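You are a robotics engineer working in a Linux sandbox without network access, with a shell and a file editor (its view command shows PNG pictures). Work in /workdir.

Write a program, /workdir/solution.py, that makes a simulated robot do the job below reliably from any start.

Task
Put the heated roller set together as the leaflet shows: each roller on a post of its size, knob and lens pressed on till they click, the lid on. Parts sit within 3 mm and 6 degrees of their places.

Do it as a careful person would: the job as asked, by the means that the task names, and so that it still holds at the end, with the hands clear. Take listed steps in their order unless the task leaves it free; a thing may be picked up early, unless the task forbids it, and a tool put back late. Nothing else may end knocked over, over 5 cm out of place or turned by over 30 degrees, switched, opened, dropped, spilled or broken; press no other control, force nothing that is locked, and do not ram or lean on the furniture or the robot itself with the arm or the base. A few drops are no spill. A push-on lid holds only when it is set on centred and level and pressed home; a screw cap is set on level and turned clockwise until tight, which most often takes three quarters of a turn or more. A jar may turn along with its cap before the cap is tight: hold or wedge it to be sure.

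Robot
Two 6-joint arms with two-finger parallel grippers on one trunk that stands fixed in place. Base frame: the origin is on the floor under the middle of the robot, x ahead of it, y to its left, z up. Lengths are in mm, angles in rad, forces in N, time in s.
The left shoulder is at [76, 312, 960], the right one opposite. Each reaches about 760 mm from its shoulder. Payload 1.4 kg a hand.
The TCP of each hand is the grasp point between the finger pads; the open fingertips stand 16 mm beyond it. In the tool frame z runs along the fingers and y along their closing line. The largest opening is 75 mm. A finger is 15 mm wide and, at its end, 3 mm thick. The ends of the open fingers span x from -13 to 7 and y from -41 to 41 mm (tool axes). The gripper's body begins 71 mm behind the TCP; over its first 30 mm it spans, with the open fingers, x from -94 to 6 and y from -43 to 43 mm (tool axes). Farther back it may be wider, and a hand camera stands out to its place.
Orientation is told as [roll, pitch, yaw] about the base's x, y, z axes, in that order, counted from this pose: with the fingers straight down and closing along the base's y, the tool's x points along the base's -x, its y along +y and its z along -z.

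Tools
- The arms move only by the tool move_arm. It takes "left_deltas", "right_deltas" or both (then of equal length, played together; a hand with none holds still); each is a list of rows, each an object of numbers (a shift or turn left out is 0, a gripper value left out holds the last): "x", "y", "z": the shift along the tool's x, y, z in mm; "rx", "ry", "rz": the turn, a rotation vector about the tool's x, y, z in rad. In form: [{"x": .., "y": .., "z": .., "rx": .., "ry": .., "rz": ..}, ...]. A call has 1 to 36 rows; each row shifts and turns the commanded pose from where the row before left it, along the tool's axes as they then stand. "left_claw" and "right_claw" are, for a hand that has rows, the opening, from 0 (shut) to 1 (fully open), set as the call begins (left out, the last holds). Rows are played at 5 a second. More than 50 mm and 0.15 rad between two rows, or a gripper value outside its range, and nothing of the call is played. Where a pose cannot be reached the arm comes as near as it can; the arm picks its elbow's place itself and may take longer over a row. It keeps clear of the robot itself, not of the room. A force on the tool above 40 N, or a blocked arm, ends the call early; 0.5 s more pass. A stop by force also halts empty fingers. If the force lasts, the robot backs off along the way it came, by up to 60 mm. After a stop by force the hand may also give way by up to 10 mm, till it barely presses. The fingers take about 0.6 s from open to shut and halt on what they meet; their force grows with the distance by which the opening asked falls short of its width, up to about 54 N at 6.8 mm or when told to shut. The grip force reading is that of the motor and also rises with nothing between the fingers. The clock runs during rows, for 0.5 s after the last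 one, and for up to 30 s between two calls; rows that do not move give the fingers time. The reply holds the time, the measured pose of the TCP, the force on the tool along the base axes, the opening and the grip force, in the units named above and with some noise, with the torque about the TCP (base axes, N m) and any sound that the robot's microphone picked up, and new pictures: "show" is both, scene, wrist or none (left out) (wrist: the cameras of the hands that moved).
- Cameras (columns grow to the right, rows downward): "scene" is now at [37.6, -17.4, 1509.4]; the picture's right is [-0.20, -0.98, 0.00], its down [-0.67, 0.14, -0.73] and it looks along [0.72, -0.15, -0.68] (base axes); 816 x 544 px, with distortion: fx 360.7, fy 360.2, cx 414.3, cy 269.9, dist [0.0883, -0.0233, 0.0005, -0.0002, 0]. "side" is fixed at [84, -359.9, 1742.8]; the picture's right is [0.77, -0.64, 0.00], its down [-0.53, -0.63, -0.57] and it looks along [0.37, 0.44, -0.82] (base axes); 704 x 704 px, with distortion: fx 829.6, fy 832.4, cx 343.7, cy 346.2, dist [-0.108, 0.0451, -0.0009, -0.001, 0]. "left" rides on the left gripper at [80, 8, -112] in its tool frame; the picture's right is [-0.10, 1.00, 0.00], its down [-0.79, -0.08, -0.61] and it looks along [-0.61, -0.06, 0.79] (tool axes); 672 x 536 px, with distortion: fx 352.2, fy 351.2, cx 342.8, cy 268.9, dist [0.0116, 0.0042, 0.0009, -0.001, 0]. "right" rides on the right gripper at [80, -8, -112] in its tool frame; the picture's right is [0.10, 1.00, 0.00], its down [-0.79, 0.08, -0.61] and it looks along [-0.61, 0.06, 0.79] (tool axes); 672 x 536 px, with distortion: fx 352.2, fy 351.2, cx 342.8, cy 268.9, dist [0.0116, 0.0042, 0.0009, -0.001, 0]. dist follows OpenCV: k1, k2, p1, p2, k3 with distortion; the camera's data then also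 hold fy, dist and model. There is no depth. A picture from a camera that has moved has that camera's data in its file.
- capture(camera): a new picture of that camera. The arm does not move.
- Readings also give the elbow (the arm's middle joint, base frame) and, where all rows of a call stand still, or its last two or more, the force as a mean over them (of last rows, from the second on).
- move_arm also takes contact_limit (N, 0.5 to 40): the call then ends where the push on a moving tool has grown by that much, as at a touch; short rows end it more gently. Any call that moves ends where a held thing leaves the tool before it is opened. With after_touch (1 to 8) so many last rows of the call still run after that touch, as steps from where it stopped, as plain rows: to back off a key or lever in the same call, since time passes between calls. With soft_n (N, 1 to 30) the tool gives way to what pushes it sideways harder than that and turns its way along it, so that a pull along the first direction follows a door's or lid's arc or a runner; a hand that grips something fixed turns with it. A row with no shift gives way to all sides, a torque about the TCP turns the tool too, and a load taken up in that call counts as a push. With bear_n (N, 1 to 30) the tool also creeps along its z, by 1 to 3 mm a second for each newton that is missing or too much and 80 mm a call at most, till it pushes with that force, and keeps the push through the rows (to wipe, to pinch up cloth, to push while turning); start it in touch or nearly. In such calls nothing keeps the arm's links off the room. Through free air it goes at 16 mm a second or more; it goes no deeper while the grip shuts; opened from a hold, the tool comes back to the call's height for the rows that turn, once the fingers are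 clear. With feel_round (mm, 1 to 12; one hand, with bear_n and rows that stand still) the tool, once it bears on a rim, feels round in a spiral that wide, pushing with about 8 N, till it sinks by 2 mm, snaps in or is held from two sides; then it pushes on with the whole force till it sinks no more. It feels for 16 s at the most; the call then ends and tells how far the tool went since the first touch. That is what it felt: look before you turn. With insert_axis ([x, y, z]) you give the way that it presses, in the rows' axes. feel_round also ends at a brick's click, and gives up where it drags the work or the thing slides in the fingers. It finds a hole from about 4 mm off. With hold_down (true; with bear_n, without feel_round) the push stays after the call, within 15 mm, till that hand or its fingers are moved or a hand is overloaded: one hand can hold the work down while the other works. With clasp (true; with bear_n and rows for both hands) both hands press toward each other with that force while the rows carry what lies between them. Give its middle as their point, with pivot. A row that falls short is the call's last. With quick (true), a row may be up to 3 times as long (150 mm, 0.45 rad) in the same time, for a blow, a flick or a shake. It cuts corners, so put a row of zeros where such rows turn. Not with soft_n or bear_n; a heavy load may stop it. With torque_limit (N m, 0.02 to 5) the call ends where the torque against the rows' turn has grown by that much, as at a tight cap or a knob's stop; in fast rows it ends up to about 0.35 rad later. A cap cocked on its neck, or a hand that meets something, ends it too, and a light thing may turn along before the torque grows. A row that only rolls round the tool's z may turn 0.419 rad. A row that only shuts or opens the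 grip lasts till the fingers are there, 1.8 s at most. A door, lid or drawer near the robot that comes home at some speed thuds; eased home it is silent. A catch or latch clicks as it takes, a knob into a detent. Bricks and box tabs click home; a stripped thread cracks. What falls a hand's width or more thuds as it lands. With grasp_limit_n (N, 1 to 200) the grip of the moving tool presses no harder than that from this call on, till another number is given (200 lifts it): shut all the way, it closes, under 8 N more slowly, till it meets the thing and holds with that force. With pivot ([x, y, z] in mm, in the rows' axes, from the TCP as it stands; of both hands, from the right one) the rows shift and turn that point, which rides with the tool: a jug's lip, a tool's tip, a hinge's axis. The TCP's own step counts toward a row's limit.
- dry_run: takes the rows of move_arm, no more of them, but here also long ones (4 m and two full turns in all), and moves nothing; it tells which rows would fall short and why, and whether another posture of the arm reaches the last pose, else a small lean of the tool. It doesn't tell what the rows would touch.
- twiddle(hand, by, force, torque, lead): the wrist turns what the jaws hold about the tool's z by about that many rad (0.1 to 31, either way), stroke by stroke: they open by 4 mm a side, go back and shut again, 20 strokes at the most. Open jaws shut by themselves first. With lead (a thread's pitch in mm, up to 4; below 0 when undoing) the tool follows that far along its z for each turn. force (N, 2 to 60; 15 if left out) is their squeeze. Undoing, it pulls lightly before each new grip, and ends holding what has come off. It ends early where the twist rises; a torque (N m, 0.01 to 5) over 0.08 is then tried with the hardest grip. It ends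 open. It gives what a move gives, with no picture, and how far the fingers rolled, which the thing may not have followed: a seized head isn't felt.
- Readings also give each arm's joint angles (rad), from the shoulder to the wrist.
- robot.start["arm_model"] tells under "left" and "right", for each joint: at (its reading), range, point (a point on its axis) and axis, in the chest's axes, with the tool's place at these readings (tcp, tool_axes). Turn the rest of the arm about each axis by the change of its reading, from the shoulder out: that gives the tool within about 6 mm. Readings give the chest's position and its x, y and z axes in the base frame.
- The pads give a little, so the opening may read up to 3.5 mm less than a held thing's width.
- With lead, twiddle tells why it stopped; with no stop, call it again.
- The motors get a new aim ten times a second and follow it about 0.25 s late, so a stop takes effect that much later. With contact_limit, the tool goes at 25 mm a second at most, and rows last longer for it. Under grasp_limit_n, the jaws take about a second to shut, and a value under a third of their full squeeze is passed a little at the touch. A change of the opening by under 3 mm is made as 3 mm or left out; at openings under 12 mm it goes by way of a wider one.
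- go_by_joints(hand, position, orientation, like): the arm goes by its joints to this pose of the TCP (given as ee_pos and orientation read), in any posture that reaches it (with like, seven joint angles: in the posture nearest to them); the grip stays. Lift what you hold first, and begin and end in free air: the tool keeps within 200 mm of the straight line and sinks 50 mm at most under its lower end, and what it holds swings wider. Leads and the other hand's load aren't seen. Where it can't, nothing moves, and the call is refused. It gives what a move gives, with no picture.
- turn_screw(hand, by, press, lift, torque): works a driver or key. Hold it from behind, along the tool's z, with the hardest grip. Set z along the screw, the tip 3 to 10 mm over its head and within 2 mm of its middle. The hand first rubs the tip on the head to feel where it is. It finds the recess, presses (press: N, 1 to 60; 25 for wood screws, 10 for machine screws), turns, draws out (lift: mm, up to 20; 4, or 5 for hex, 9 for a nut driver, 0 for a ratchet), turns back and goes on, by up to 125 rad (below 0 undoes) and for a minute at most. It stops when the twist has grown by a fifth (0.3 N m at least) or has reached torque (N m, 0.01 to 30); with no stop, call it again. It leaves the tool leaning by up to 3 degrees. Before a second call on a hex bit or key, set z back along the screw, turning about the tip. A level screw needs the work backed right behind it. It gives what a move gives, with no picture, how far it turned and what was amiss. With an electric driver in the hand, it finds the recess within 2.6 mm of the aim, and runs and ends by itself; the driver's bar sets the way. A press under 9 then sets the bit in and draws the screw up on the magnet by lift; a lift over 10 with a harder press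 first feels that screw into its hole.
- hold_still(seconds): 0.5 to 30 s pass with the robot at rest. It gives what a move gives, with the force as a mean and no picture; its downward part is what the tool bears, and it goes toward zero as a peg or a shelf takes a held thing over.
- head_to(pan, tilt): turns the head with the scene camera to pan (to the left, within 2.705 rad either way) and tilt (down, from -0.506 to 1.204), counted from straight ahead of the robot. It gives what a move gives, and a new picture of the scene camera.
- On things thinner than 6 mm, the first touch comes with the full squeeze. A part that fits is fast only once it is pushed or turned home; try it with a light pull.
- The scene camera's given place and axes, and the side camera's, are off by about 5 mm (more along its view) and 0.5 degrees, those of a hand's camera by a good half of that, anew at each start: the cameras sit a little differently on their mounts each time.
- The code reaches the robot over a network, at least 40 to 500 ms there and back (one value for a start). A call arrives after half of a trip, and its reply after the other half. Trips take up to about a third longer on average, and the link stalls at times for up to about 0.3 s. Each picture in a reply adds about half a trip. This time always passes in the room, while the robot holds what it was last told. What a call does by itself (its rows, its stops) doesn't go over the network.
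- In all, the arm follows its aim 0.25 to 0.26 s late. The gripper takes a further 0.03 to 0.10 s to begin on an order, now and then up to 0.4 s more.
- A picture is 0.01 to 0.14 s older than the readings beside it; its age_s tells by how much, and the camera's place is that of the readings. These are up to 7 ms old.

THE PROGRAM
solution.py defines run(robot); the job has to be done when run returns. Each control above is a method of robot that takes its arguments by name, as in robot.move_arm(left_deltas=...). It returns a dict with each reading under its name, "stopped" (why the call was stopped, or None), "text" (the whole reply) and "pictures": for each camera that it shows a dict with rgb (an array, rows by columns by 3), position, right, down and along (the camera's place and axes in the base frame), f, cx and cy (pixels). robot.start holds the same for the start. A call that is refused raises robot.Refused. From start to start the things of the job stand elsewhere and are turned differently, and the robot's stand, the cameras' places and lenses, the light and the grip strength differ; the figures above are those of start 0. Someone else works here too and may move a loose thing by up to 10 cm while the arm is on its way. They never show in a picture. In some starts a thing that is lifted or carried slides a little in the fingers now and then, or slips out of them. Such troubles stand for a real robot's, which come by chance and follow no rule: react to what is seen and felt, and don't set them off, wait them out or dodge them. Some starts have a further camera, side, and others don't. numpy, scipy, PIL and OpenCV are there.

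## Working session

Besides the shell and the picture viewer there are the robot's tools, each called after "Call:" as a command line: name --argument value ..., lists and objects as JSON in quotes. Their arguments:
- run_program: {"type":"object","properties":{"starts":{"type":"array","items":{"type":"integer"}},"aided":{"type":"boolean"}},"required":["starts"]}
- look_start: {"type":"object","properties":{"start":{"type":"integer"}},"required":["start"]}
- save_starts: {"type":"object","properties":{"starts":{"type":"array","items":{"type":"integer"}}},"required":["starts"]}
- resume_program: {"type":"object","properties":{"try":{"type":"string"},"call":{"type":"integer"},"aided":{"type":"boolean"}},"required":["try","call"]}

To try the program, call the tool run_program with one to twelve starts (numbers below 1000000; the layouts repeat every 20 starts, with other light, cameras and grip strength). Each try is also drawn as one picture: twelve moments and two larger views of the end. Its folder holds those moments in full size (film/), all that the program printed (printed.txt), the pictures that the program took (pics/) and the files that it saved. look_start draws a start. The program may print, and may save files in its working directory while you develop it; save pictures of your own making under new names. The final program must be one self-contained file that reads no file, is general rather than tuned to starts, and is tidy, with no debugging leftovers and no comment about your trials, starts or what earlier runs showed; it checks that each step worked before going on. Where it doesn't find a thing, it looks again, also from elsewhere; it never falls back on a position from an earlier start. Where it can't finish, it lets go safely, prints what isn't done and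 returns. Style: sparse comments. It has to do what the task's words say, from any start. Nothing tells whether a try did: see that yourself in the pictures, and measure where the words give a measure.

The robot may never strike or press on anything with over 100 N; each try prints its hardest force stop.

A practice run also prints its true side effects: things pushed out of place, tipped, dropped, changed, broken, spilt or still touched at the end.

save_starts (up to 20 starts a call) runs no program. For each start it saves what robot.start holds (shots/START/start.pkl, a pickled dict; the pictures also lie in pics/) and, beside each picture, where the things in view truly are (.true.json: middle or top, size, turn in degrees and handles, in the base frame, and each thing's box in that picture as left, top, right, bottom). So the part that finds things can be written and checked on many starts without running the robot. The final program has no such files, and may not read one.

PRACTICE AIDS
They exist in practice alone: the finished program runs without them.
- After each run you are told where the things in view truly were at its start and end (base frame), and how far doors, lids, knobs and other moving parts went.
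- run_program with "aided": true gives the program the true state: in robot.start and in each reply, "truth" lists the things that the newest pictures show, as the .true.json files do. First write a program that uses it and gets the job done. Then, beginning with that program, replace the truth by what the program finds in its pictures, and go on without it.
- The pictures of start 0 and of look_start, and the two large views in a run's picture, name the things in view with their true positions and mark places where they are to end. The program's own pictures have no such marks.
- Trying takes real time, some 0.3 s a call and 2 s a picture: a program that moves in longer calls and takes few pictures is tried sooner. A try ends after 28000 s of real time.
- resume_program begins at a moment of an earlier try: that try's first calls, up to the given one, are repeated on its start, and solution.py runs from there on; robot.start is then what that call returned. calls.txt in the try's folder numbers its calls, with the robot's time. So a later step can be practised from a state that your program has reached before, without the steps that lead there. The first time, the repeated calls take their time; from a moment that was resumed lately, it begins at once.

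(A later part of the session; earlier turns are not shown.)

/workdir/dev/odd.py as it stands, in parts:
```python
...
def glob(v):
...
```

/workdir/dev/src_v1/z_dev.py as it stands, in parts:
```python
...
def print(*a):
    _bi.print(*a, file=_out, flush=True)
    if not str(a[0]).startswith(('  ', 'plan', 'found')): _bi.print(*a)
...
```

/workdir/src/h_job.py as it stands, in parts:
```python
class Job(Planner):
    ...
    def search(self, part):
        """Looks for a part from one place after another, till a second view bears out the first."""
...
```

```bash
cd /workdir && cat src/d_view.py src/z_dev.py dev/drop.py; cat src/b_arm.py
```

```text
HUES = {  # hue, half its width, and the saturations between which it comes to count
    'purple': (260, 28, .2, .3), 'pink': (338, 17, .2, .3), 'teal': (177, 16, .3, .42), 'yellow': (43, 9, .47, .6),
    'red': (2, 16, .55, .7), 'violet': (262, 55, .07, .13)}
LIGHTER = {'dark': -1, 'hollow': -1, 'bright': 1}
TELLING, FAINT = [*HUES, 'tint', 'dark', 'black'], ['any', 'bright', 'hollow']


def member(rgb, colour):
    """How much each white-balanced pixel is of this colour, from 0 to 1."""
    hsv = cv2.cvtColor(np.ascontiguousarray(rgb, np.float32).reshape(1, -1, 3), cv2.COLOR_RGB2HSV)
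    hue, sat, value = hsv[0].T.reshape(3, *rgb.shape[:-1])
    if colour == 'tint':
        return ramp(rgb @ np.float32([.35, -1, .65]) / (rgb.mean(-1) + .03), -.2, .2)
    if colour == 'dark':
        return ramp(np.log(value + .02), -.4, -1.5)
    if colour == 'white':
        return ramp(sat, .27, .15) * ramp(value, .3, .45)
    if colour == 'black':
        return ramp(value, .42, .3) * ramp(sat, .3, .2)
    middle, width, pale, full = HUES[colour]
    off = abs((hue - middle + 180) % 360 - 180)
    return ramp(off, width * 1.25, width * .75) * ramp(sat, pale, full) * ramp(value, .06, .12)


def camera_pose(picture):
    U, _, V = np.linalg.svd(np.array([picture['right'], picture['down'], picture['along']], float).T)
    return pose(picture['position'], U @ V)


class View:
    """A picture, with the frame of the camera that took it."""

    def __init__(self, picture, camera):
        self.camera = camera
        self.focal = vec(picture['f'], picture.get('fy', picture['f']))
        self.centre = vec(picture['cx'], picture['cy'])
        self.dist = vec(*picture.get('dist', [0] * 5))
        rgb = picture['rgb']
        self.size = vec(*rgb.shape[1::-1])
        small = cv2.resize(rgb, None, fx=.25, fy=.25, interpolation=cv2.INTER_AREA).reshape(-1, 3) + np.float32(1)
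        low, high = small.min(1), small.max(1)
        grey = (low > .62 * high) & (high < 250)
        white = np.median(small[grey & (low >= np.percentile(low[grey], 88))], 0)
        camera.casts.append(white / white[1])
        white = np.median(camera.casts, 0) * max(white[1], 150)
        self.image = cv2.GaussianBlur((rgb / white).astype(np.float32), (0, 0), .7)
        self.maps = {}

    def project(self, points):
        local = place(inv(self.camera.pose), points)
        x, y = np.moveaxis(local[..., :2] / np.maximum(local[..., 2:], 1), -1, 0)
        r = np.minimum(x * x + y * y, 2)
        k1, k2, p1, p2, k3 = self.dist
        gain = 1 + r * (k1 + r * (k2 + r * k3))
        bent = [x * gain + 2 * p1 * x * y + p2 * (r + 2 * x * x), y * gain + 2 * p2 * x * y + p1 * (r + 2 * y * y)]
        return np.stack(bent, -1) * self.focal + self.centre

    def rays(self, pixels):
        flat = ((pixels - self.centre) / self.focal).reshape(-1, 1, 2)
        flat = cv2.undistortPoints(flat, np.eye(3), self.dist)[:, 0]
        return np.c_[flat, np.ones(len(flat))] @ self.camera.pose[:3, :3].T

    def shows(self, pixels, border=5):
        return ((pixels > border) & (pixels < self.size - border - 1)).all(-1)

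    def share(self, colour):
        if colour not in self.maps:
            self.maps[colour] = member(self.image, colour).astype(np.float32)
        return self.maps[colour]

    def blobs(self, colour, least=6):
        """The rays to the patches of a colour, the largest first."""
        mask = cv2.morphologyEx(np.uint8(self.share(colour) > .5), cv2.MORPH_OPEN, np.ones((2, 2)))
        _, _, stats, middles = cv2.connectedComponentsWithStats(mask)
        order = [k for k in 1 + np.argsort(-stats[1:, 4]) if stats[k, 4] >= least][:12]
        return self.rays(middles[order] - .5) if order else np.zeros((0, 3))

    def sample(self, image, pixels):
        return cv2.remap(image, pixels.astype(np.float32), None, cv2.INTER_LINEAR)

    def likeness(self, edges, moves, depth):
        """For each move of the edges: how far their colours then lie inside them and not outside."""
        points = np.einsum('mij,nj->mni', moves[:, :3, :3], edges.points) + moves[:, None, :3, 3]
        pixels = self.project(points)
        across = edges.normals * np.maximum(depth * edges.scale, 1.3)[:, None]
        total = np.zeros(len(moves))
        for colour in set(edges.colours):
            these, share = edges.colours == colour, self.share(colour)
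            inside = self.sample(share, pixels[:, these] - across[these])
            outside = self.sample(share, pixels[:, these] + across[these])
            total += np.maximum(inside - outside, 0).sum(1)
        return total

    def seek(self, edges, reach):
        """Searches across each edge for the step that its colour makes; gives its offset and its weight."""
        steps = np.arange(-np.ceil(reach.max()) - 3, np.ceil(reach.max()) + 3.1, .5)
        pixels = edges.pixels[:, None] + steps[:, None] * edges.normals[:, None]
        aside = 1.2 * edges.normals[:, None, ::-1] * [1, -1]
        line = sum(self.sample(self.image, pixels + k * aside) for k in (-1, 0, 1)) / 3
        slope = np.linalg.norm(line[:, 2:] - line[:, :-2], axis=2)
        inside, outside, steps = line[:, 1:-9], line[:, 9:-1], steps[5:-5]
        depth = np.where(edges.colours == 'yellow', 3.5, 1.3) * edges.scale  # the glossy cup pales at its outline
        deeper = self.sample(self.image, pixels[:, 5:-5] - (np.maximum(depth, 2)[:, None] * edges.normals)[:, None])
        before, here, after = slope[:, 3:-5], slope[:, 4:-4], slope[:, 5:-3]
        light_in, light_out = inside.mean(2), outside.mean(2)
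        contrast = here / (light_in + light_out + .15)
        score = (here >= before) * (here > after) * (contrast > .015) * contrast / (contrast + .05)
        score *= self.shows(pixels[:, 5:-5], 3) * (abs(steps) <= reach[:, None])
        lighter = (light_in - light_out) / (light_in + light_out + .01)
        for colour in set(edges.colours) - {'any'}:
            these = edges.colours == colour
            if colour in LIGHTER:
                fits = ramp(LIGHTER[colour] * lighter[these], .01, .08)
            else:
                own = np.maximum(member(inside[these], colour), .7 * member(deeper[these], colour))
                fits = ramp(own - member(outside[these], colour), .05, .5)
            if colour == 'violet':  # in shade it is all but black
                fits = np.maximum(fits, ramp(-lighter[these], .05, .2) * ramp(light_in[these], .35, .25))
            score[these] *= fits
        best = (score * np.exp(-1.4 * (steps / reach[:, None]) ** 2)).argmax(1)
        at = np.arange(len(best)), best
        bend = np.minimum(before[at] - 2 * here[at] + after[at], -1e-6)
        return steps[best] + np.clip(.25 * (before[at] - after[at]) / bend, -.5, .5), score[at]

    def closeness(self, edges):
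        """Counts the edges that lie just on the picture's, and a little against it those that don't."""
        if not len(edges.points):
            return 0
        offset, score = self.seek(edges, np.full(len(edges.points), 2.5))
        return ((score > .1) * np.exp(-(offset / np.maximum(.7, .35 * edges.scale)) ** 2) - .25).sum()


class Edges:
    """The points of some things' outlines that a view should show."""

    def __init__(self, view, things, others=(), spacing=4.):
        eye = view.camera.pose[:3, 3]
        poses = {thing: thing.pose for thing in (*things, *others)}
        rows, solids = [np.zeros((0, 11))], []
        for k, thing in enumerate(things):
            T = poses[thing]
            local = place(inv(T), eye)
            for solid in thing.solids:
                if solid.shows(local):
                    step = spacing * norm(solid.middle - local) / view.focal[0]
                    points, along, out = solid.outline(local, min(step, solid.radius / 3))
                    rows.append(np.c_[place(T, points), along @ T[:3, :3].T, out @ T[:3, :3].T,
                                      np.tile([k, len(solids)], (len(points), 1))])
                    solids.append(solid)
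        rows = np.vstack(rows)
        colours = np.array([solid.colour for solid in solids], 'U6')
        self.whole = np.isin(colours[rows[:, 10].astype(int)], TELLING).sum()
        depth = place(inv(view.camera.pose), rows[:, :3])[:, 2]
        rows = rows[(depth > 25) & view.shows(view.project(rows[:, :3]))]
        for thing, T in poses.items():
            local, points = place(inv(T), eye), place(inv(T), rows[:, :3])
            own = rows[:, 9] == (things.index(thing) if thing in things else -1)
            margin, hidden = np.where(own, -.3, 1.), np.zeros(len(rows), bool)
            for solid in thing.solids:
                hidden |= solid.hides(points, local, margin)
            rows = rows[~hidden]
        self.points, self.owner = rows[:, :3], rows[:, 9].astype(int)
        self.colours = colours[rows[:, 10].astype(int)]
        self.pixels = view.project(self.points)
        self.scale = view.focal[0] / np.linalg.norm(self.points - eye, axis=1)
        normals = unit(view.project(self.points + .1 * rows[:, 3:6]) - self.pixels)[:, ::-1] * [1, -1]
        out = view.project(self.points + .1 * rows[:, 6:9]) - self.pixels
        self.normals = normals * np.sign((out * normals).sum(1))[:, None]

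    def telling(self):
        these = np.isin(self.colours, TELLING)
        for name in ('points', 'owner', 'colours', 'pixels', 'scale', 'normals'):
            setattr(self, name, getattr(self, name)[these])
        return self






import pickle as _pk, time as _tm, traceback as _tb, builtins as _bi
_out = open('log.txt', 'w')
def print(*a):
    _bi.print(*a, file=_out, flush=True)
    if not str(a[0]).startswith(('  ', 'plan', 'found')): _bi.print(*a)
class _Log:
    def __init__(s, robot):
        s._r = robot; s.start = robot.start; s.Refused = robot.Refused; s.calls = []; s.truth = {}
        s._f = open('calls.pkl', 'wb'); s._put(('start', {}, robot.start))
    def _put(s, x):
        r = dict(x[2]); pics = {}
        for k, p in r.get('pictures', {}).items():
            pics[k] = dict(p, rgb=cv2.imencode('.png', p['rgb'])[1])
        r['pictures'] = pics; _pk.dump((x[0], x[1], r), s._f); s._f.flush()
    def __getattr__(s, n):
        def f(**k):
            r = getattr(s._r, n)(**k); s.calls.append(n); s._put((n, k, r)); s.last = r
            if r.get('stopped'): print('   #%d STOPPED' % len(s.calls), r['stopped'][:150])
            if r.get('heard'): print('   #%d heard' % len(s.calls), r['heard'])
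            return r
        return f
_run = run
def run(robot):
    np.set_printoptions(precision=1, suppress=True, linewidth=200)
    t = _tm.time(); r = _Log(robot)
    try: _run(r)
    except Exception: print(_tb.format_exc())
    print('calls', len(r.calls), 'clock', r.last['clock'], 'real', round(_tm.time() - t), 'cpu', round(_tm.process_time()))


def dev_look(B,H,v,reply):
    n=len(B.robot.calls);rgb=reply['pictures'][H.side if H else 'scene']['rgb']
    im=np.ascontiguousarray(rgb[:,:,::-1]);im=cv2.resize(im,None,fx=1.5,fy=1.5,interpolation=cv2.INTER_CUBIC)
    sk=B.unseen(v);e=Edges(v,[t for t in B.world.things() if t not in sk],sk)
    if len(e.points):
        o,s=v.seek(e,np.full(len(e.points),2.5))
        for u,oo,ss in zip(e.pixels,o,s):cv2.circle(im,tuple(((u+.5)*1.5-.5).round().astype(int).tolist()),1,(0,255,0) if ss>.1 and abs(oo)<1.2 else (0,0,255),-1)
    cv2.imwrite('o%03d.jpg'%n,im)
    F=B.world.frames
    with open('states.pkl','ab') as f:_pk.dump((n,H.side if H else 'scene',[(fr.name,fr.known,fr.pose,F.index(fr.parent) if fr.parent else -1,fr.T,fr.base) for fr in F],B.world.cov.astype('f4'),[h.load and F.index(h.load) for h in B.hands]),f)
    tr='';T=reply.get('truth') or []
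    he=[t for t in T if 'heater' in t['name']]
    if he:B.robot.truth['h']=he[0]
    he=B.robot.truth.get('h')
    for h in B.hands:
        c=[t for t in T if h.load and h.load.name.split()[-1]==t['name'].split()[-1]]
        if c and he:
            p=place(inv(B.heater.pose)@h.load.pose,UP*h.load.height/2);p=place(upright(vec(*he['centre'][:2],748),half_turn((he['yaw']+90)*DEG)),p)
            t=min(c,key=lambda t:norm(p-t['centre']));tr=f" | err {p-t['centre']} tilt {t['tilt']}/{np.arccos(min(1,h.load.pose[2,2]))/DEG:.1f}"
    print('    look #%d'%n,H.side[0] if H else 's',numbers(inv(H.reading)@H.tool.pose)*np.r_[1,1,1,57,57,57],H.tool.T[:3,3],' '.join(f'{t.name[:3]}:{c}/{s:.1f}' for t,(c,s) in B.world.seen.items() if t.name)+tr)


_travel, _DROPPED, _finish = Mover.travel, set(), Job.finish
DROP = (0, 3, 4, 6, 7)
def _dropping(self, hand, goal, **options):
    part = hand.load
    if part and part not in _DROPPED and self.parts.index(part) in DROP:
        _DROPPED.add(part)
        g = np.random.default_rng(int(abs(self.robot.start['left_ee_pos'][0]) * 10) + self.parts.index(part))
        h = g.uniform(20, 70); a = g.uniform(0, 2 * np.pi); t = g.uniform(10, 35) * DEG * (1 if part.round else .2)
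        self.rise(hand, h)
        c = part.at + UP * part.height / 2
        hand.move(pose(c, turn(vec(np.cos(a), np.sin(a), 0) * t)) @ pose(-c) @ hand.reading)
        print('DROP', part.name, round(h), round(a / DEG), round(t / DEG))
        try: hand.grip(part.wide)
        finally:
            print('  landed', [(x['centre'], x['tilt'], x['yaw']) for x in self.robot.last.get('truth', []) if part.name.split()[-1] == x['name'].split()[-1] and x['name'][:3] in (part.name[:3], 'hea', 'lam', 'rol')])
    return _travel(self, hand, goal, **options)
Mover.travel = _dropping
def _going_on(self, part):
    try: _finish(self, part)
    except Trouble as t:
        print('GAVE UP', t)
        self.free_hands()
Job.finish = _going_on
class Arm:
    """Moves one arm in terms of its readings, and makes up for the friction in its joints."""
    JOINTS = [0, 1, 3, 4, 5, 6]
    STRAIGHTEST = .4
    STIFFNESS = vec(80, 80, 80, 15, 10, 10)
    GRAIN = vec(1, 1, 1.5, 2, 2, 3) * 1e-3
    # How far each joint trails its command while it runs down and up.
    TRAIL = np.array([[-4, -26, -18, -12, -10, -8], [4, 27, 4, 14, 11, 8]]) * 1e-3

    def __init__(self, robot, side):
        self.robot, self.side = robot, side
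        start = robot.start
        model = start['arm_model'][side]
        chest = pose(start['chest position'], np.array(start['chest axes']).T)
        self.zero = np.array(model['at'])[self.JOINTS]
        self.range = np.array(model['range'])[self.JOINTS]
        self.range[2, 0] = self.STRAIGHTEST
        self.pivots = place(chest, np.array(model['point'])[self.JOINTS])
        self.axes = unit(np.array(model['axis'])[self.JOINTS] @ chest[:3, :3].T)
        self.rest = chest @ pose(model['tcp'], Rotation.from_matrix(np.array(model['tool_axes']).T).as_matrix())
        self.trail = self.TRAIL.copy()
        self.snapped = False
        self.read(start)
        self.command = self.reading

    def forward(self, q):
        T, points, axes = np.eye(4), [], []
        for point, axis, angle in zip(self.pivots, self.axes, q - self.zero):
            points.append(place(T, point))
            axes.append(T[:3, :3] @ axis)
            R = turn(axis * angle)
            T = T @ pose(point - R @ point, R)
        T = T @ self.rest
        return T, np.vstack([np.cross(axes, T[:3, 3] - points).T, np.transpose(axes)])

    def inverse(self, goal, q):
        """Joint angles for a pose, and by how much they miss it."""
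        scale = vec(1, 1, 1, 200, 200, 200)
        for _ in range(25):
            T, J = self.forward(q)
            miss = scale * np.r_[goal[:3, 3] - T[:3, 3], rotvec(goal[:3, :3] @ T[:3, :3].T)]
            if norm(miss) < .02:
                break
            J = J * scale[:, None]
            for _ in range(2):  # the second time without the joints that are at their ends
                step = np.linalg.solve(J.T @ J + 30 * np.eye(6), J.T @ miss)
                J *= np.where(step < 0, q > self.range[:, 0], q < self.range[:, 1])
            q = np.clip(q + step * min(1, .4 / abs(step).max()), *self.range.T)
        return q, norm(miss)

    def bend(self, goal):
        """How far the elbow is bent at a pose; zero if that is out of reach or a joint is near its end."""
        q, miss = self.inverse(goal, vec(0, .7, 1.2, .5, 1.57, 0))
        room = np.minimum(q - self.range[:, 0], self.range[:, 1] - q)
        return q[2] * (miss < .5 and q[2] > .6 and room.min() > .1)

    def bearing(self, point):
        return np.arctan2(*(point - self.pivots[1])[1::-1])

    def read(self, reply):
        get = lambda name: np.array(reply[f'{self.side}_{name}'], float)
        roll, pitch, yaw = get('orientation')
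        self.reading = pose(get('ee_pos'), tool_axes(-pitch, yaw, roll))
        self.q = self.inverse(self.reading, get('joint angles')[self.JOINTS])[0]
        self.force = get('mean force' if f'{self.side}_mean force' in reply else 'force')
        self.opening = float(get('opening'))

    def play(self, commands, rest=0, **options):
        rows = []
        for goal in commands:
            first = self.command
            far, angle = apart(first, goal)
            count = int(max(far / 45, angle / .14)) + 1
            for k in range(count):
                T = between(first, goal, (k + 1) / count)
                step = inv(self.command) @ T
                rows.append(dict(zip(('x', 'y', 'z', 'rx', 'ry', 'rz'), [*step[:3, 3], *rotvec(step[:3, :3])])))
                self.command = T
        rows += [{'x': 0.}] * rest
        while True:
            reply = self.robot.move_arm(**{self.side + '_deltas': rows[:36]}, **options)
            rows = rows[36:]
            self.read(reply)
            for sound in re.findall('snap|click|pop', str(reply.get('heard'))):
                self.snapped = sound != 'pop'
            if reply['stopped'] or 'out of reach' in reply['text']:
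                self.command, rows = self.reading, []
            if not rows:
                return reply

    def lead(self):
        return self.inverse(self.command, self.q)[0] - self.q

    def move(self, *goals, step=22., learn=True, **options):
        """Straight from goal to goal. Each joint's command leads it by its trail."""
        first, path = self.reading, []
        for goal in goals:
            far, angle = apart(first, goal)
            count = int(max(far / step, angle * 300 / step)) + 1
            path += [between(first, goal, (k + 1) / count) for k in range(count)]
            first = goal
        q = turning = self.q
        lead, way, commands = self.lead(), np.zeros(6), []
        for T in path:
            q = self.inverse(T, q)[0]
            going = abs(q - turning) > self.GRAIN
            way = np.where(going, np.sign(q - turning), way)
            turning = np.where(going, q, turning)
            lead = np.where(way > 0, self.trail[1], np.where(way < 0, self.trail[0], lead))
            commands.append(self.forward(q + lead)[0])
        if self.play(commands, 2, **options)['stopped'] or learn and apart(self.reading, goal)[0] > 45:
            raise Trouble(f'the {self.side} arm was held up')
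        if learn:
            self.learn(way, q)

    def learn(self, way, wanted):
        """What a joint fell short by adds to its trail, and partly to the opposite one, as a load would."""
        self.trail += (wanted - self.q) * abs(way) * (.5 + .2 * np.outer((-1, 1), way))
        usual = self.TRAIL[1] - self.TRAIL[0]
        width = np.clip(self.trail[1] - self.trail[0], .6 * usual, 1.5 * usual)
        self.trail = np.clip(self.trail.mean(0), -.06, .06) + np.outer((-.5, .5), width)

    def nudge(self, point, shift, twist=None):
        """Shifts a point that rides with the tool by a little: up or down with the shoulder, sideways with
        the wrist, whose short levers make the finest steps. A twist is about the vertical."""
        before, J = self.q, self.forward(self.q)[1]
        J = np.vstack([J[:3] + np.cross(J[3:].T, point - self.reading[:3, 3]).T, 100 * J[5]])
        rows, joints = [0, 1], [3, 4]
        for row, joint, wanted in ((2, 1, shift[2]), (3, 5, twist is not None)):
            if wanted:
                rows, joints = rows + [row], joints + [joint]
        J, target, change = J[np.ix_(rows, joints)], np.r_[shift, 100 * (twist or 0)][rows], np.zeros(6)
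        change[joints] = np.linalg.solve(J.T @ J + 300 * np.eye(len(rows)), J.T @ target)
        way = np.sign(change) * (abs(change) > .0015)
        lead = np.where(way > 0, self.trail[1], np.where(way < 0, self.trail[0], self.lead()))
        self.play([self.forward(before + change * abs(way) + lead)[0]], 2)
        self.learn(way, before + change)

    def push(self, force):
        """Sets the commands so far beyond where the arm stands that it pushes with this force."""
        lead = force @ self.forward(self.q)[1][:3] / 1000 / self.STIFFNESS
        goal = self.forward(self.q + lead + self.trail.mean(0))[0]
        count = int(apart(self.command, goal)[0] / 8) + 1
        self.play([between(self.command, goal, (k + 1) / count) for k in range(count)], 2)

    def relax(self):
        self.push(np.zeros(3))

    def claw(self, opening):
        return {self.side + '_claw': float(np.clip(opening / 75, 0, 1))}

    def grip(self, opening):
        self.play([], 6, **self.claw(opening))
```

```bash
cd /workdir && sed -n 262,304p src/f_bench.py; cat dev/err.py | head -40; ls runs | awk -F_ '{print $1}' | uniq -c | tail -20
```

```text
        world, best = self.world, (0, None, self.world.seen)
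        saved, others = world.save(), [thing for thing in world.things() if thing is not part]
        twins = [thing for thing in others if thing.name == part.name]
        twins_found = lambda *more: sum(np.prod(seen) for seen in world.match(view, twins, [*others, *more]).values())
        before = twins_found()
        for ground, T, doubt, enough in self.tries(part, view, fallen):
            world.put(part, ground, T, doubt)
            world.fit(view, others)
            count, share = world.tally([part])
            share = (count * share + twins_found(part) - before) / max(count, .4 * Edges(view, [part]).whole + 1)
            sideways = lies(T) and abs(unit(place(inv(part.pose), view.camera.at) - UP * part.height / 2)[2]) < .4
            print('      try', part.name, part.at, lies(T) and round(heading(part.pose) / DEG), count, round(share, 2)) if fallen else 0  #dev
            if count >= 10 and share > .6 and count * (share - .5) > best[0] and not sideways:
                best = count * (share - .5), world.save(), {**best[2], **world.seen}
                if share > enough:
                    break
            world.restore(saved)
        world.restore(best[1] or saved)
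        world.seen = best[2]
        return best[1] is not None

    def mistaken(self, part, view):
        """How a small part has landed shows only from near by. Sets it right if another posture fits clearly better."""
        world, saved, seen = self.world, self.world.save(), self.world.seen
        others = [thing for thing in world.things() if thing is not part]
        foot = place(part.T, UP * part.height / 2) * (1, 1, 0) + UP * DECK * (part.parent is self.heater)
        postures = [np.eye(4), part.flip, *(pose(R=turn(UP * k * np.pi / 9)) @ part.on_side for k in range(18))]
        fits = []
        for T in [part.T] + [shifted(posture, foot) for posture in postures]:
            world.put(part, part.parent, T, part.doubt(T))
            world.fit(view, others)
            fits.append((view.closeness(Edges(view, [part], others, 2).telling()), world.save()))
            world.restore(saved)
        score, state = max(fits, key=lambda fit: fit[0])
        print('    postures', round(fits[0][0]), round(fits[1][0]), round(fits[2][0]), round(score))  #dev
        better = score > max(fits[0][0] + 9, 0)
        world.restore(state if better else saved)
        world.seen = seen
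        return better

    def within_reach(self, point):
        return min(norm(point - hand.pivots[1]) for hand in self.hands) < 790

from cal import *
from kin import *
np.set_printoptions(precision=2,suppress=True,linewidth=170)
D,V=pickle.load(open('cal.pkl','rb'))
for s in(1,3):
  st=pickle.load(open(f'../shots/{s}/start.pkl','rb'))
  for h in('left','right'):
    K=Kin(st,h);G=[v for v in V if v.h==h and f'start{s}' in v.path and v.n>90]
    rows=[]
    for v in G:
        p=np.array(v.r[h+'_ee_pos']);R=rpy(v.r[h+'_orientation']);q=np.array(v.r[h+'_joint angles'])
        Q=v.R@v.R0.T;dp=v.t+Q@(p-v.t0)-p
        a,B,P,A=K.fk(q,True)
        rows.append((q,P,A,p,R,np.r_[dp,lg(Q)],v))
        if s==1 and len(rows)%2:print(s,h,p,'dp',dp,'dR(tool)',np.degrees(R.T@lg(Q)),'fk',a-p)
    def design(r,mode):
        q,P,A,p,R,_,v=r
        J=np.vstack([np.cross(A,p-P).T,A.T]);M=np.zeros((6,6));M[:3,:3]=R;M[3:,3:]=R;M[:3,3:]=np.cross(R.T,p-v.t0).T
        cols=[J,M]
        if mode>0:
            cols.append(J[:,1:4]*np.array([np.cross(p-P[i],[0,0,-1])@A[i]/500 for i in(1,2,3)]))
        if mode>1: cols.append(J*(q[K.idx]-K.at[K.idx]))
        if mode>2: cols.append(np.eye(6))
        return np.hstack(cols)
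    W=np.array([1,1,1,200,200,200.])
    for mode in(0,1,2,3):
        A=np.vstack([design(r,mode)*W[:,None] for r in rows]);b=np.concatenate([r[5]*W for r in rows])
        pr=np.r_[[1/.05]*6,[1/3]*3,[1/.006]*3,[1/.03]*9,[1/10]*3,[1/.05]*3][:A.shape[1]]*.4
        x=np.linalg.solve(A.T@A+np.diag(pr**2),A.T@b);e=(b-A@x).reshape(-1,6)
        print(s,h,mode,'rms mm',e[:,:3].std(0),'deg',np.degrees(e[:,3:].std(0)/200),'q',np.degrees(x[:6]),x[6:9],np.degrees(x[9:12]),np.degrees(x[12:15]))
      6 012
     12 013
     12 014
      1 015
      1 016
      1 017
      1 018
      1 019
      1 020
      1 021
      4 022
      1 023
      2 024
      4 025
      4 026
      1 027
     12 028
      6 029
      4 030
      4 031
```

```bash
cd /workdir && grep -n -A75 "plan lens" runs/031_start9/log.txt | head -130 | cut -c1-220
```

```text
274:plan lens right 6.9 [28.  13.7 38.8] (array([510.8,  38.2, 751.2]), -7)
275-    look #286 r [-2.   7.7 -3.3  0.2 -0.3  0.7] [1.  0.6 0.2] sma:3/1.0 pin:16/0.9 len:39/0.7 kno:54/0.9 lid:127/0.9
276-    look #288 r [-3.1 10.8 -4.   0.2 -0.4  0.5] [-0.1  3.8 -0.5] sma:2/1.0 pin:12/0.9 len:41/0.8 kno:57/0.9 lid:95/0.9
277-    align [0.6 3.9 3.2] None
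278-    grasp miss [ 0.  -0.8 -1.4]
279-    opening 12.6
280-    look #292 r [-3.6 11.3 -3.5  0.  -0.6  0.4] [-0.4  4.3 -0. ] sma:4/1.0 pin:14/0.9 len:17/0.5 kno:60/0.9 lid:87/0.9
281-DROP lens 47 336 27
282-  landed [([563.0, -196.0, 758.0], 0, -179.0)]
283-Trying again: the lens has slipped out.
284-    look #297 r [-1.9  6.8 -3.7  0.4 -0.5  0.6] [0.1 0.7 0. ] lar:1/1.0 med:11/1.0 sma:19/0.9 kno:35/1.0 lid:100/1.0
285-      try lens [ 562.5 -187.8  751.2] False 24.0 0.92
286-    look #299 r [-5.6  6.8 -4.2  0.3 -0.1  0.4] [-1.8  1.1 -0.9] len:24/0.9 kno:33/1.0 lid:98/1.0
287:plan lens right 7.0 [20.  14.1 35. ] (array([510.8,  -6.8, 751.2]), -11)
288-    look #301 r [-2.6  7.7 -2.8  0.1 -0.5  0.5] [-0.   0.4  0.9] sma:2/1.0 pin:15/0.6 len:38/0.9 kno:53/0.9 lid:96/0.9
289-    postures 27 26 20 27
290-    look #303 r [-3.  10.4 -2.3 -0.  -0.5  0.2] [-0.4  3.2  1.4] sma:2/1.0 pin:12/0.8 len:42/0.7 kno:57/0.9 lid:91/0.9
291-    align [1.  1.2 0.7] None
292-    grasp miss [-0.7  0.6  0. ]
293-    opening 12.3
294-    look #306 r [-3.6 10.8 -3.   0.1 -0.7  0.2] [-0.9  3.5  0.8] pin:10/1.0 len:21/0.5 kno:61/1.0 lid:92/0.8
295-    look #308 r [-1.4  6.4 -4.2  0.2 -0.6  0.4] [ 0.6 -0.7 -0.2] len:21/0.6 kno:23/1.0 lid:90/0.9 | err [ 0.4 -1.3  1.7] tilt 1/0.2
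296-    down [-0.1 -2.6  1.1] [0.2 0.2] [0.4 0.2 4.6]
297-    look #314 r [-0.4  6.3 -2.8  0.3 -0.4  0.3] [ 1.5 -0.8  1.3] len:39/0.8 kno:30/0.8 lid:91/0.9
298:plan lens left 4.5 [ 24.  -34.8  -5.7] False
299-    look #317 l [ 5.3  7.4 -6.1 -3.9  0.6 -1. ] [ 0.4  0.5 -1.9] pin:16/0.9 len:39/0.9 kno:21/1.0 lid:76/0.9
300-    postures 33 33 18 33
301-    look #319 l [ 5.6  5.3 -6.2 -3.8  0.7 -0.8] [ 0.7 -1.6 -2.2] pin:7/1.0 len:41/0.9 kno:6/1.0 lid:65/1.0
302-    align [-3.   0.2 -1.5] None
303-    grasp miss [-0.1  1.1 -0.5]
304-    opening 12.6
305-    look #324 l [ 7.   4.8 -4.2 -3.7  0.7 -0.7] [ 2.2 -2.3 -0.1] pin:2/1.0 len:19/0.6 kno:18/1.0 lid:51/0.9
306-    look #326 l [ 5.9  5.3 -6.1 -3.3  0.5 -1.2] [ 0.7 -2.1 -2. ] hea:40/1.0 med:47/1.0 sma:16/0.9 sma:54/1.0 pin:16/0.8 len:16/0.5 lid:27/0.8 | err [ 2.3 -1.  -1.5] tilt 0/0.5
307-    look #329 l [ 5.5  6.7 -6.6 -3.3  0.5 -1.5] [ 0.2 -0.6 -2.3] hea:31/1.0 med:34/1.0 sma:12/1.0 sma:49/1.0 pin:16/0.7 len:16/0.9 lid:26/0.7 | err [ 2.2 -0.8 -1.8] tilt 1/0.2
308-    align [ 0.2  1.3 -0.2] None
309-    look #332 l [ 6.9  7.3 -5.3 -3.5  0.7 -1.5] [ 1.5 -0.1 -0.9] hea:26/1.0 med:31/1.0 sma:10/1.0 sma:47/1.0 pin:16/0.7 len:16/0.9 lid:27/0.9 | err [ 2.4 -0.2 -1.4] tilt 1/0.1
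310-    align [-0.7  0.8 -2.8] None
311-    look #335 l [ 7.   6.9 -4.8 -3.5  0.7 -1.5] [ 1.7 -0.6 -0.4] hea:29/1.0 med:31/1.0 sma:11/1.0 sma:49/1.0 pin:16/0.8 len:16/0.7 lid:27/0.8 | err [ 2.8  0.  -2. ] tilt 1/0.1
312-    align [-0.2  0.  -1.4] None
313-    dipped [ 3.2 -0.5 -4.2]
314-    down [-1.8  0.5  2. ] [0.3 0.1] [1.6 0.2 7.2]
315-    look #343 l [ 6.9  6.7 -4.8 -3.5  0.8 -1.5] [ 1.4 -0.8 -0.5] hea:28/0.9 lar:99/0.9 lar:5/0.4 med:7/0.9 med:29/1.0 sma:9/0.9 sma:62/1.0 pin:16/0.9 len:26/0.7 lid:39/0.8
316-    seated? [-0.7 -0.4  3.8] [ 0.6 -0. ] 49.6 (np.int64(26), np.float64(0.7307692307692307))
317-    seated? [ 4.2 -1.2 -0.1] [0. 0.] -0.9 (np.int64(19), np.float64(0.7894736842105263))
318-    seated? [ 4.2 -1.2 -0.1] [0. 0.] -0.9 (np.int64(19), np.float64(0.7894736842105263))
319:plan lens left 4.5 [20.  -5.7 -5.6] False
320-    look #345 l [ 6.1  6.  -6.3 -3.5  0.6 -1.4] [ 0.7 -1.4 -1.8] hea:29/0.9 lar:98/1.0 lar:21/0.9 med:13/0.9 med:30/1.0 sma:6/0.8 sma:67/1.0 pin:18/0.8 len:22/1.0 lid:38/0.9
321-    postures 17 16 7 29
322-    seated? [-2.3  1.   6.8] [ 55.  -14.8] -15.1 (np.int64(22), np.float64(1.0))
323-    seated? [-2.3  1.   6.8] [ 55.  -14.8] -15.1 (np.int64(22), np.float64(1.0))
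324:plan lens left 19.7 [ 120.   -14.2 -102.4] (array([482.9, 212.7, 758.1]), -102)
325-    look #347 l [ 6.4  3.8 -6.5 -3.2  1.  -1.4] [ 0.1 -2.5 -2.1] hea:31/0.9 lar:52/1.0 lar:6/0.8 med:9/0.9 med:51/0.7 sma:44/1.0 pin:16/0.9 len:29/0.7 lid:73/0.8
326-    postures 20 15 12 22
327-    look #349 l [ 6.5  3.6 -6.3 -3.1  1.  -1.4] [ 0.3 -2.7 -1.9] hea:34/0.9 lar:45/0.9 med:6/1.0 med:35/0.6 sma:40/1.0 pin:17/0.8 len:29/0.4 lid:59/0.8
328-    align [-0.3 -0.9  1.9] -0.6
329-    grasp miss [-1.3 -0.1  0.5]
330-    opening 20.2
331-Trying again: the lens is not in the grip.
332-    look #356 l [ 6.6  8.4 -5.4 -3.2  0.4 -1.3] [ 0.5  0.5 -1.4] hea:18/0.6 lar:67/0.9 lar:38/0.8 med:38/0.9 med:61/0.9 sma:44/0.9 sma:23/0.9 len:20/0.9 lid:108/0.9
333-    look #358 l [ 6.4  8.6 -5.5 -3.3  0.3 -1.3] [ 0.4  0.5 -1.5] hea:23/0.4 lar:68/0.9 lar:38/0.8 med:40/0.9 med:59/0.9 sma:40/0.9 sma:27/1.0 lid:103/1.0
334-      try lens [568.  243.5 787.3] False 14.0 0.64
335-    look #360 l [ 0.6 10.9 -4.9 -3.4 -1.5 -1.1] [-0.7  0.6 -1.8] hea:18/0.7 lar:68/0.8 lar:42/0.7 med:19/0.9 med:50/0.9 sma:41/1.0 pin:27/0.9 len:15/0.2 lid:43/0.9
336-      try lens [567.6 243.9 786.8] False 15.0 0.4
337-      try lens [571.9 242.4 786.9] False 14.0 0.86
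338-    look #362 l [ 8.4  2.3 -6.7 -2.2  1.8 -1.2] [-0.7 -1.4 -2.5] hea:17/0.6 lar:65/0.9 lar:12/0.9 med:31/0.9 med:57/0.9 sma:12/0.8 sma:54/0.9 pin:16/0.6 len:14/1.0 kno:22/1.0 lid:15/0.9
339-    seated? [ 4.4 -1.2 -0.1] [0. 0.] -0.7 (np.int64(14), np.float64(1.0))
340-    seated? [ 4.4 -1.2 -0.1] [0. 0.] -0.7 (np.int64(14), np.float64(1.0))
341:plan lens left 4.5 [20.  -5.7 -5.6] False
342-    look #364 l [ 5.9  7.9 -5.9 -3.3  0.5 -1.3] [ 0.4  0.3 -1.8] hea:29/0.9 lar:88/0.9 lar:54/0.9 med:42/1.0 sma:12/0.6 sma:74/1.0 pin:17/0.9 len:22/1.0 lid:30/0.7
343-    postures 19 18 10 30
344-    seated? [-2.   0.9  6.8] [ 54.8 -15.6] -15.9 (np.int64(22), np.float64(1.0))
345-    seated? [-2.   0.9  6.8] [ 54.8 -15.6] -15.9 (np.int64(22), np.float64(1.0))
346:plan lens left 20.9 [ 120.   -15.2 -102.4] (array([482.9, 212.7, 757.9]), -102)
347-    look #366 l [ 6.2  4.  -5.7 -3.1  0.9 -1.3] [-0.2 -2.3 -1.9] hea:32/0.9 lar:83/1.0 lar:12/0.9 med:9/0.9 med:54/0.8 sma:47/1.0 pin:16/0.8 len:27/0.7 lid:77/0.8
348-    postures 21 17 14 23
349-    look #368 l [ 6.2  3.9 -5.8 -3.1  1.  -1.2] [-0.2 -2.3 -2. ] hea:33/0.9 lar:45/0.9 med:4/1.0 med:34/0.6 sma:36/1.0 pin:16/0.8 len:31/0.5 lid:58/0.8
350-    align [-0.2 -0.8 -1.7] -0.4
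351-    grasp miss [0.2 0.7 2.3]
352-    opening 19.9
353-Trying again: the lens is not in the grip.
354-    look #374 l [ 5.8  8.6 -4.8 -3.3  0.2 -1.2] [-0.2  0.5 -1.4] hea:18/0.6 lar:67/0.9 lar:37/0.8 med:40/0.9 med:61/0.9 sma:45/0.9 sma:19/0.9 len:14/0.9 lid:104/1.0
355-    seated? [-2.2  0.9  7.3] [ 54.7 -16.1] -16.4 (np.int64(14), np.float64(0.8571428571428571))
356-    seated? [-2.2  0.9  7.3] [ 54.7 -16.1] -16.4 (np.int64(14), np.float64(0.8571428571428571))
357:plan lens left 21.8 [ 120.   -15.8 -102.4] (array([482.9, 212.7, 757.8]), -102)
358-    look #376 l [ 6.6  4.2 -5.5 -3.1  1.  -1.3] [ 0.  -2.1 -1.7] hea:33/0.9 lar:79/0.9 lar:11/0.9 med:11/0.8 med:49/0.7 sma:44/1.0 pin:16/0.8 len:27/0.8 lid:81/0.9
359-    postures 18 16 11 21
360-    look #378 l [ 6.2  3.7 -5.6 -3.   1.1 -1.2] [-0.3 -2.5 -1.9] hea:33/0.9 lar:44/0.9 med:4/1.0 med:34/0.6 sma:32/1.0 pin:16/0.9 len:29/0.6 lid:60/0.9
361-    align [-2.   0.3 -3.3] -0.1
362-    grasp miss [-0.3  0.   1.3]
363-    opening 20.2
364-Trying again: the lens is not in the grip.
365-    look #385 l [ 6.   8.5 -5.  -3.3  0.3 -1.2] [-0.2  0.4 -1.7] hea:18/0.6 lar:67/0.9 lar:38/0.8 med:38/0.9 med:60/0.9 sma:44/0.9 sma:18/0.9 len:14/0.9 lid:103/0.9
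366-    look #387 l [ 5.5  8.6 -5.9 -3.3  0.1 -1.2] [-0.6  0.5 -2.6] hea:24/0.4 lar:67/0.9 lar:38/0.8 med:40/0.9 med:60/0.9 sma:43/0.9 sma:28/0.9 lid:103/1.0
367-      try lens [568.4 243.8 786.8] False 14.0 0.64
368-    look #389 l [-0.1 11.2 -4.8 -3.4 -1.6 -1. ] [-1.4  0.7 -2.4] hea:16/0.6 lar:69/0.7 lar:40/0.8 med:19/0.8 med:49/1.0 sma:40/0.9 pin:27/0.8 len:14/0.1 lid:43/0.8
369-      try lens [568.3 244.2 786.7] False 14.0 0.29
370-      try lens [572.4 242.6 786.6] False 14.0 0.93
371-    look #391 l [ 7.9  2.7 -6.6 -2.2  1.7 -1.1] [-1.2 -1.  -3. ] hea:17/0.6 lar:66/0.9 lar:12/0.8 med:34/0.9 med:58/0.9 sma:12/0.7 sma:54/1.0 pin:17/0.6 len:14/0.9 kno:22/1.0 lid:16/0.8
372-    seated? [ 4.5 -1.2 -0.2] [0. 0.] -0.6 (np.int64(14), np.float64(0.9285714285714286))
373-    seated? [ 4.5 -1.2 -0.2] [0. 0.] -0.6 (np.int64(14), np.float64(0.9285714285714286))
374:plan lens left 4.5 [20.  -5.6 -5.5] False
375-    look #393 l [ 5.8  8.  -5.4 -3.3  0.5 -1.2] [ 0.2  0.3 -2. ] hea:29/0.9 lar:90/0.9 lar:53/0.9 med:1/0.0 med:42/1.0 sma:13/0.8 sma:72/1.0 pin:18/0.8 len:22/1.0 lid:30/0.7
376-    postures 18 17 14 27
377-    seated? [-2.   0.9  6.8] [ 54.8 -15.7] -16.0 (np.int64(22), np.float64(1.0))
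378-    seated? [-2.   0.9  6.8] [ 54.8 -15.7] -16.0 (np.int64(22), np.float64(1.0))
379:plan lens left 23.3 [ 120.   -15.5 -102.4] (array([482.9, 212.7, 757.7]), -102)
380-    look #395 l [ 6.1  4.  -5.5 -3.   1.  -1.2] [-0.6 -2.2 -2.4] hea:33/0.9 lar:51/1.0 lar:7/0.9 med:8/0.8 med:51/0.7 sma:44/1.0 pin:16/0.8 len:27/0.6 lid:80/0.8
381-    postures 23 20 12 25
382-    look #397 l [ 5.7  3.1 -5.5 -2.8  1.  -1.2] [-0.8 -3.1 -2.4] hea:33/0.9 lar:42/0.9 med:5/1.0 med:38/0.6 sma:36/1.0 pin:16/0.9 len:29/0.6 lid:62/0.9
383-    align [-1.  -1.7 -0.6] -0.1
384-    grasp miss [-1.1 -0.6  1.6]
385-    opening 20.2
386-Trying again: the lens is not in the grip.
387-    look #405 l [ 5.8  8.8 -4.8 -3.3  0.3 -1.2] [-0.4  0.6 -2.1] hea:18/0.6 lar:67/0.9 lar:37/0.8 med:40/0.9 med:60/0.8 sma:44/0.9 sma:18/0.9 pin:1/1.0 len:14/1.0 lid:101/1.0
388-    seated? [-2.2  0.9  7.2] [ 54.7 -15.9] -16.2 (np.int64(14), np.float64(1.0))
389-    seated? [-2.2  0.9  7.2] [ 54.7 -15.9] -16.2 (np.int64(14), np.float64(1.0))
390:plan lens left 24.3 [ 120.   -15.7 -102.4] (array([482.9, 212.7, 757.5]), -102)
391-    look #407 l [ 6.6  4.1 -5.3 -3.1  0.9 -1.3] [-0.1 -2.2 -2.2] hea:33/0.9 lar:81/1.0 lar:11/0.9 med:11/0.8 med:52/0.8 sma:44/1.0 pin:16/0.8 len:27/0.6 lid:78/0.9
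392-    postures 21 17 12 25
393-    look #409 l [ 6.1  3.9 -5.8 -3.   1.1 -1.2] [-0.6 -2.2 -2.7] hea:33/0.9 lar:46/1.0 lar:1/0.0 med:6/0.8 med:32/0.9 sma:39/1.0 pin:16/1.0 len:31/0.5 lid:67/0.8
394-    align [ 2.7 -0.3  1.6] 0.3
395-    grasp miss [-0.3 -0.2  2. ]
396-    opening 19.9
397-Trying again: the lens is not in the grip.
398-    look #415 l [ 5.9  8.5 -4.8 -3.3  0.3 -1.2] [-0.3  0.3 -2.2] hea:17/0.6 lar:67/0.9 lar:37/0.8 med:40/0.9 med:61/0.8 sma:43/0.9 sma:19/0.9 len:14/0.9 lid:103/0.9
399-    look #417 l [ 5.8  9.3 -4.7 -3.5  0.2 -1.1] [-0.4  1.1 -2.1] hea:23/0.4 lar:68/0.9 lar:38/0.8 med:41/0.9 med:59/0.9 sma:40/0.9 sma:25/1.0 lid:103/1.0
400-      try lens [568.7 244.  786.4] False 13.0 0.69
401-    look #419 l [ 0.1 10.9 -4.3 -3.4 -1.6 -1. ] [-1.4  0.3 -2.6] hea:16/0.7 lar:69/0.8 lar:40/0.6 med:23/0.9 med:55/1.0 sma:36/0.9 pin:27/0.8 len:14/0.3 lid:45/0.8
402-      try lens [568.6 244.2 786.4] False 14.0 0.29
403-      try lens [572.9 242.5 786.3] False 14.0 0.79
```

```bash
cd /workdir && cat > dev/le.py <<'E'
import glob,re,sys,numpy as np
np.set_printoptions(precision=1,suppress=True,linewidth=200)
for name in ('lens','knob'):
  print(name);E=[]
  for f in sorted(glob.glob('runs/0[1-9]*_start*/log.txt')):
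    if int(f[5:8])<int(sys.argv[1]):continue
    cur=None;err=None;sh=None
    for l in open(f):
        if l.startswith('plan'):cur=l;err=None
        if not cur or name not in cur:continue
        m=re.search(r'err \[(.*?)\]',l)
        if m:err=np.array(m[1].split(),float);sh=re.search(name[:3]+r':(\S+)',l)
        if 'dipped' in l:dip=l.strip()
        if l.strip().startswith('down') and 'False' in cur and err is not None:
            print(f[5:-8],cur[10:40].strip(),'err',err,sh and sh[1],dip,l.strip()[:40]);E.append(err)
  print(np.mean(E,0),np.std(E,0))
E
python3 dev/le.py 13
```

```text
lensTraceback (most recent call last):
  File "/workdir/dev/le.py", line 15, in <module>
    print(f[5:-8],cur[10:40].strip(),'err',err,sh and sh[1],dip,l.strip()[:40]);E.append(err)
                                                            ^^^
NameError: name 'dip' is not defined. Did you mean: 'dir'?
```

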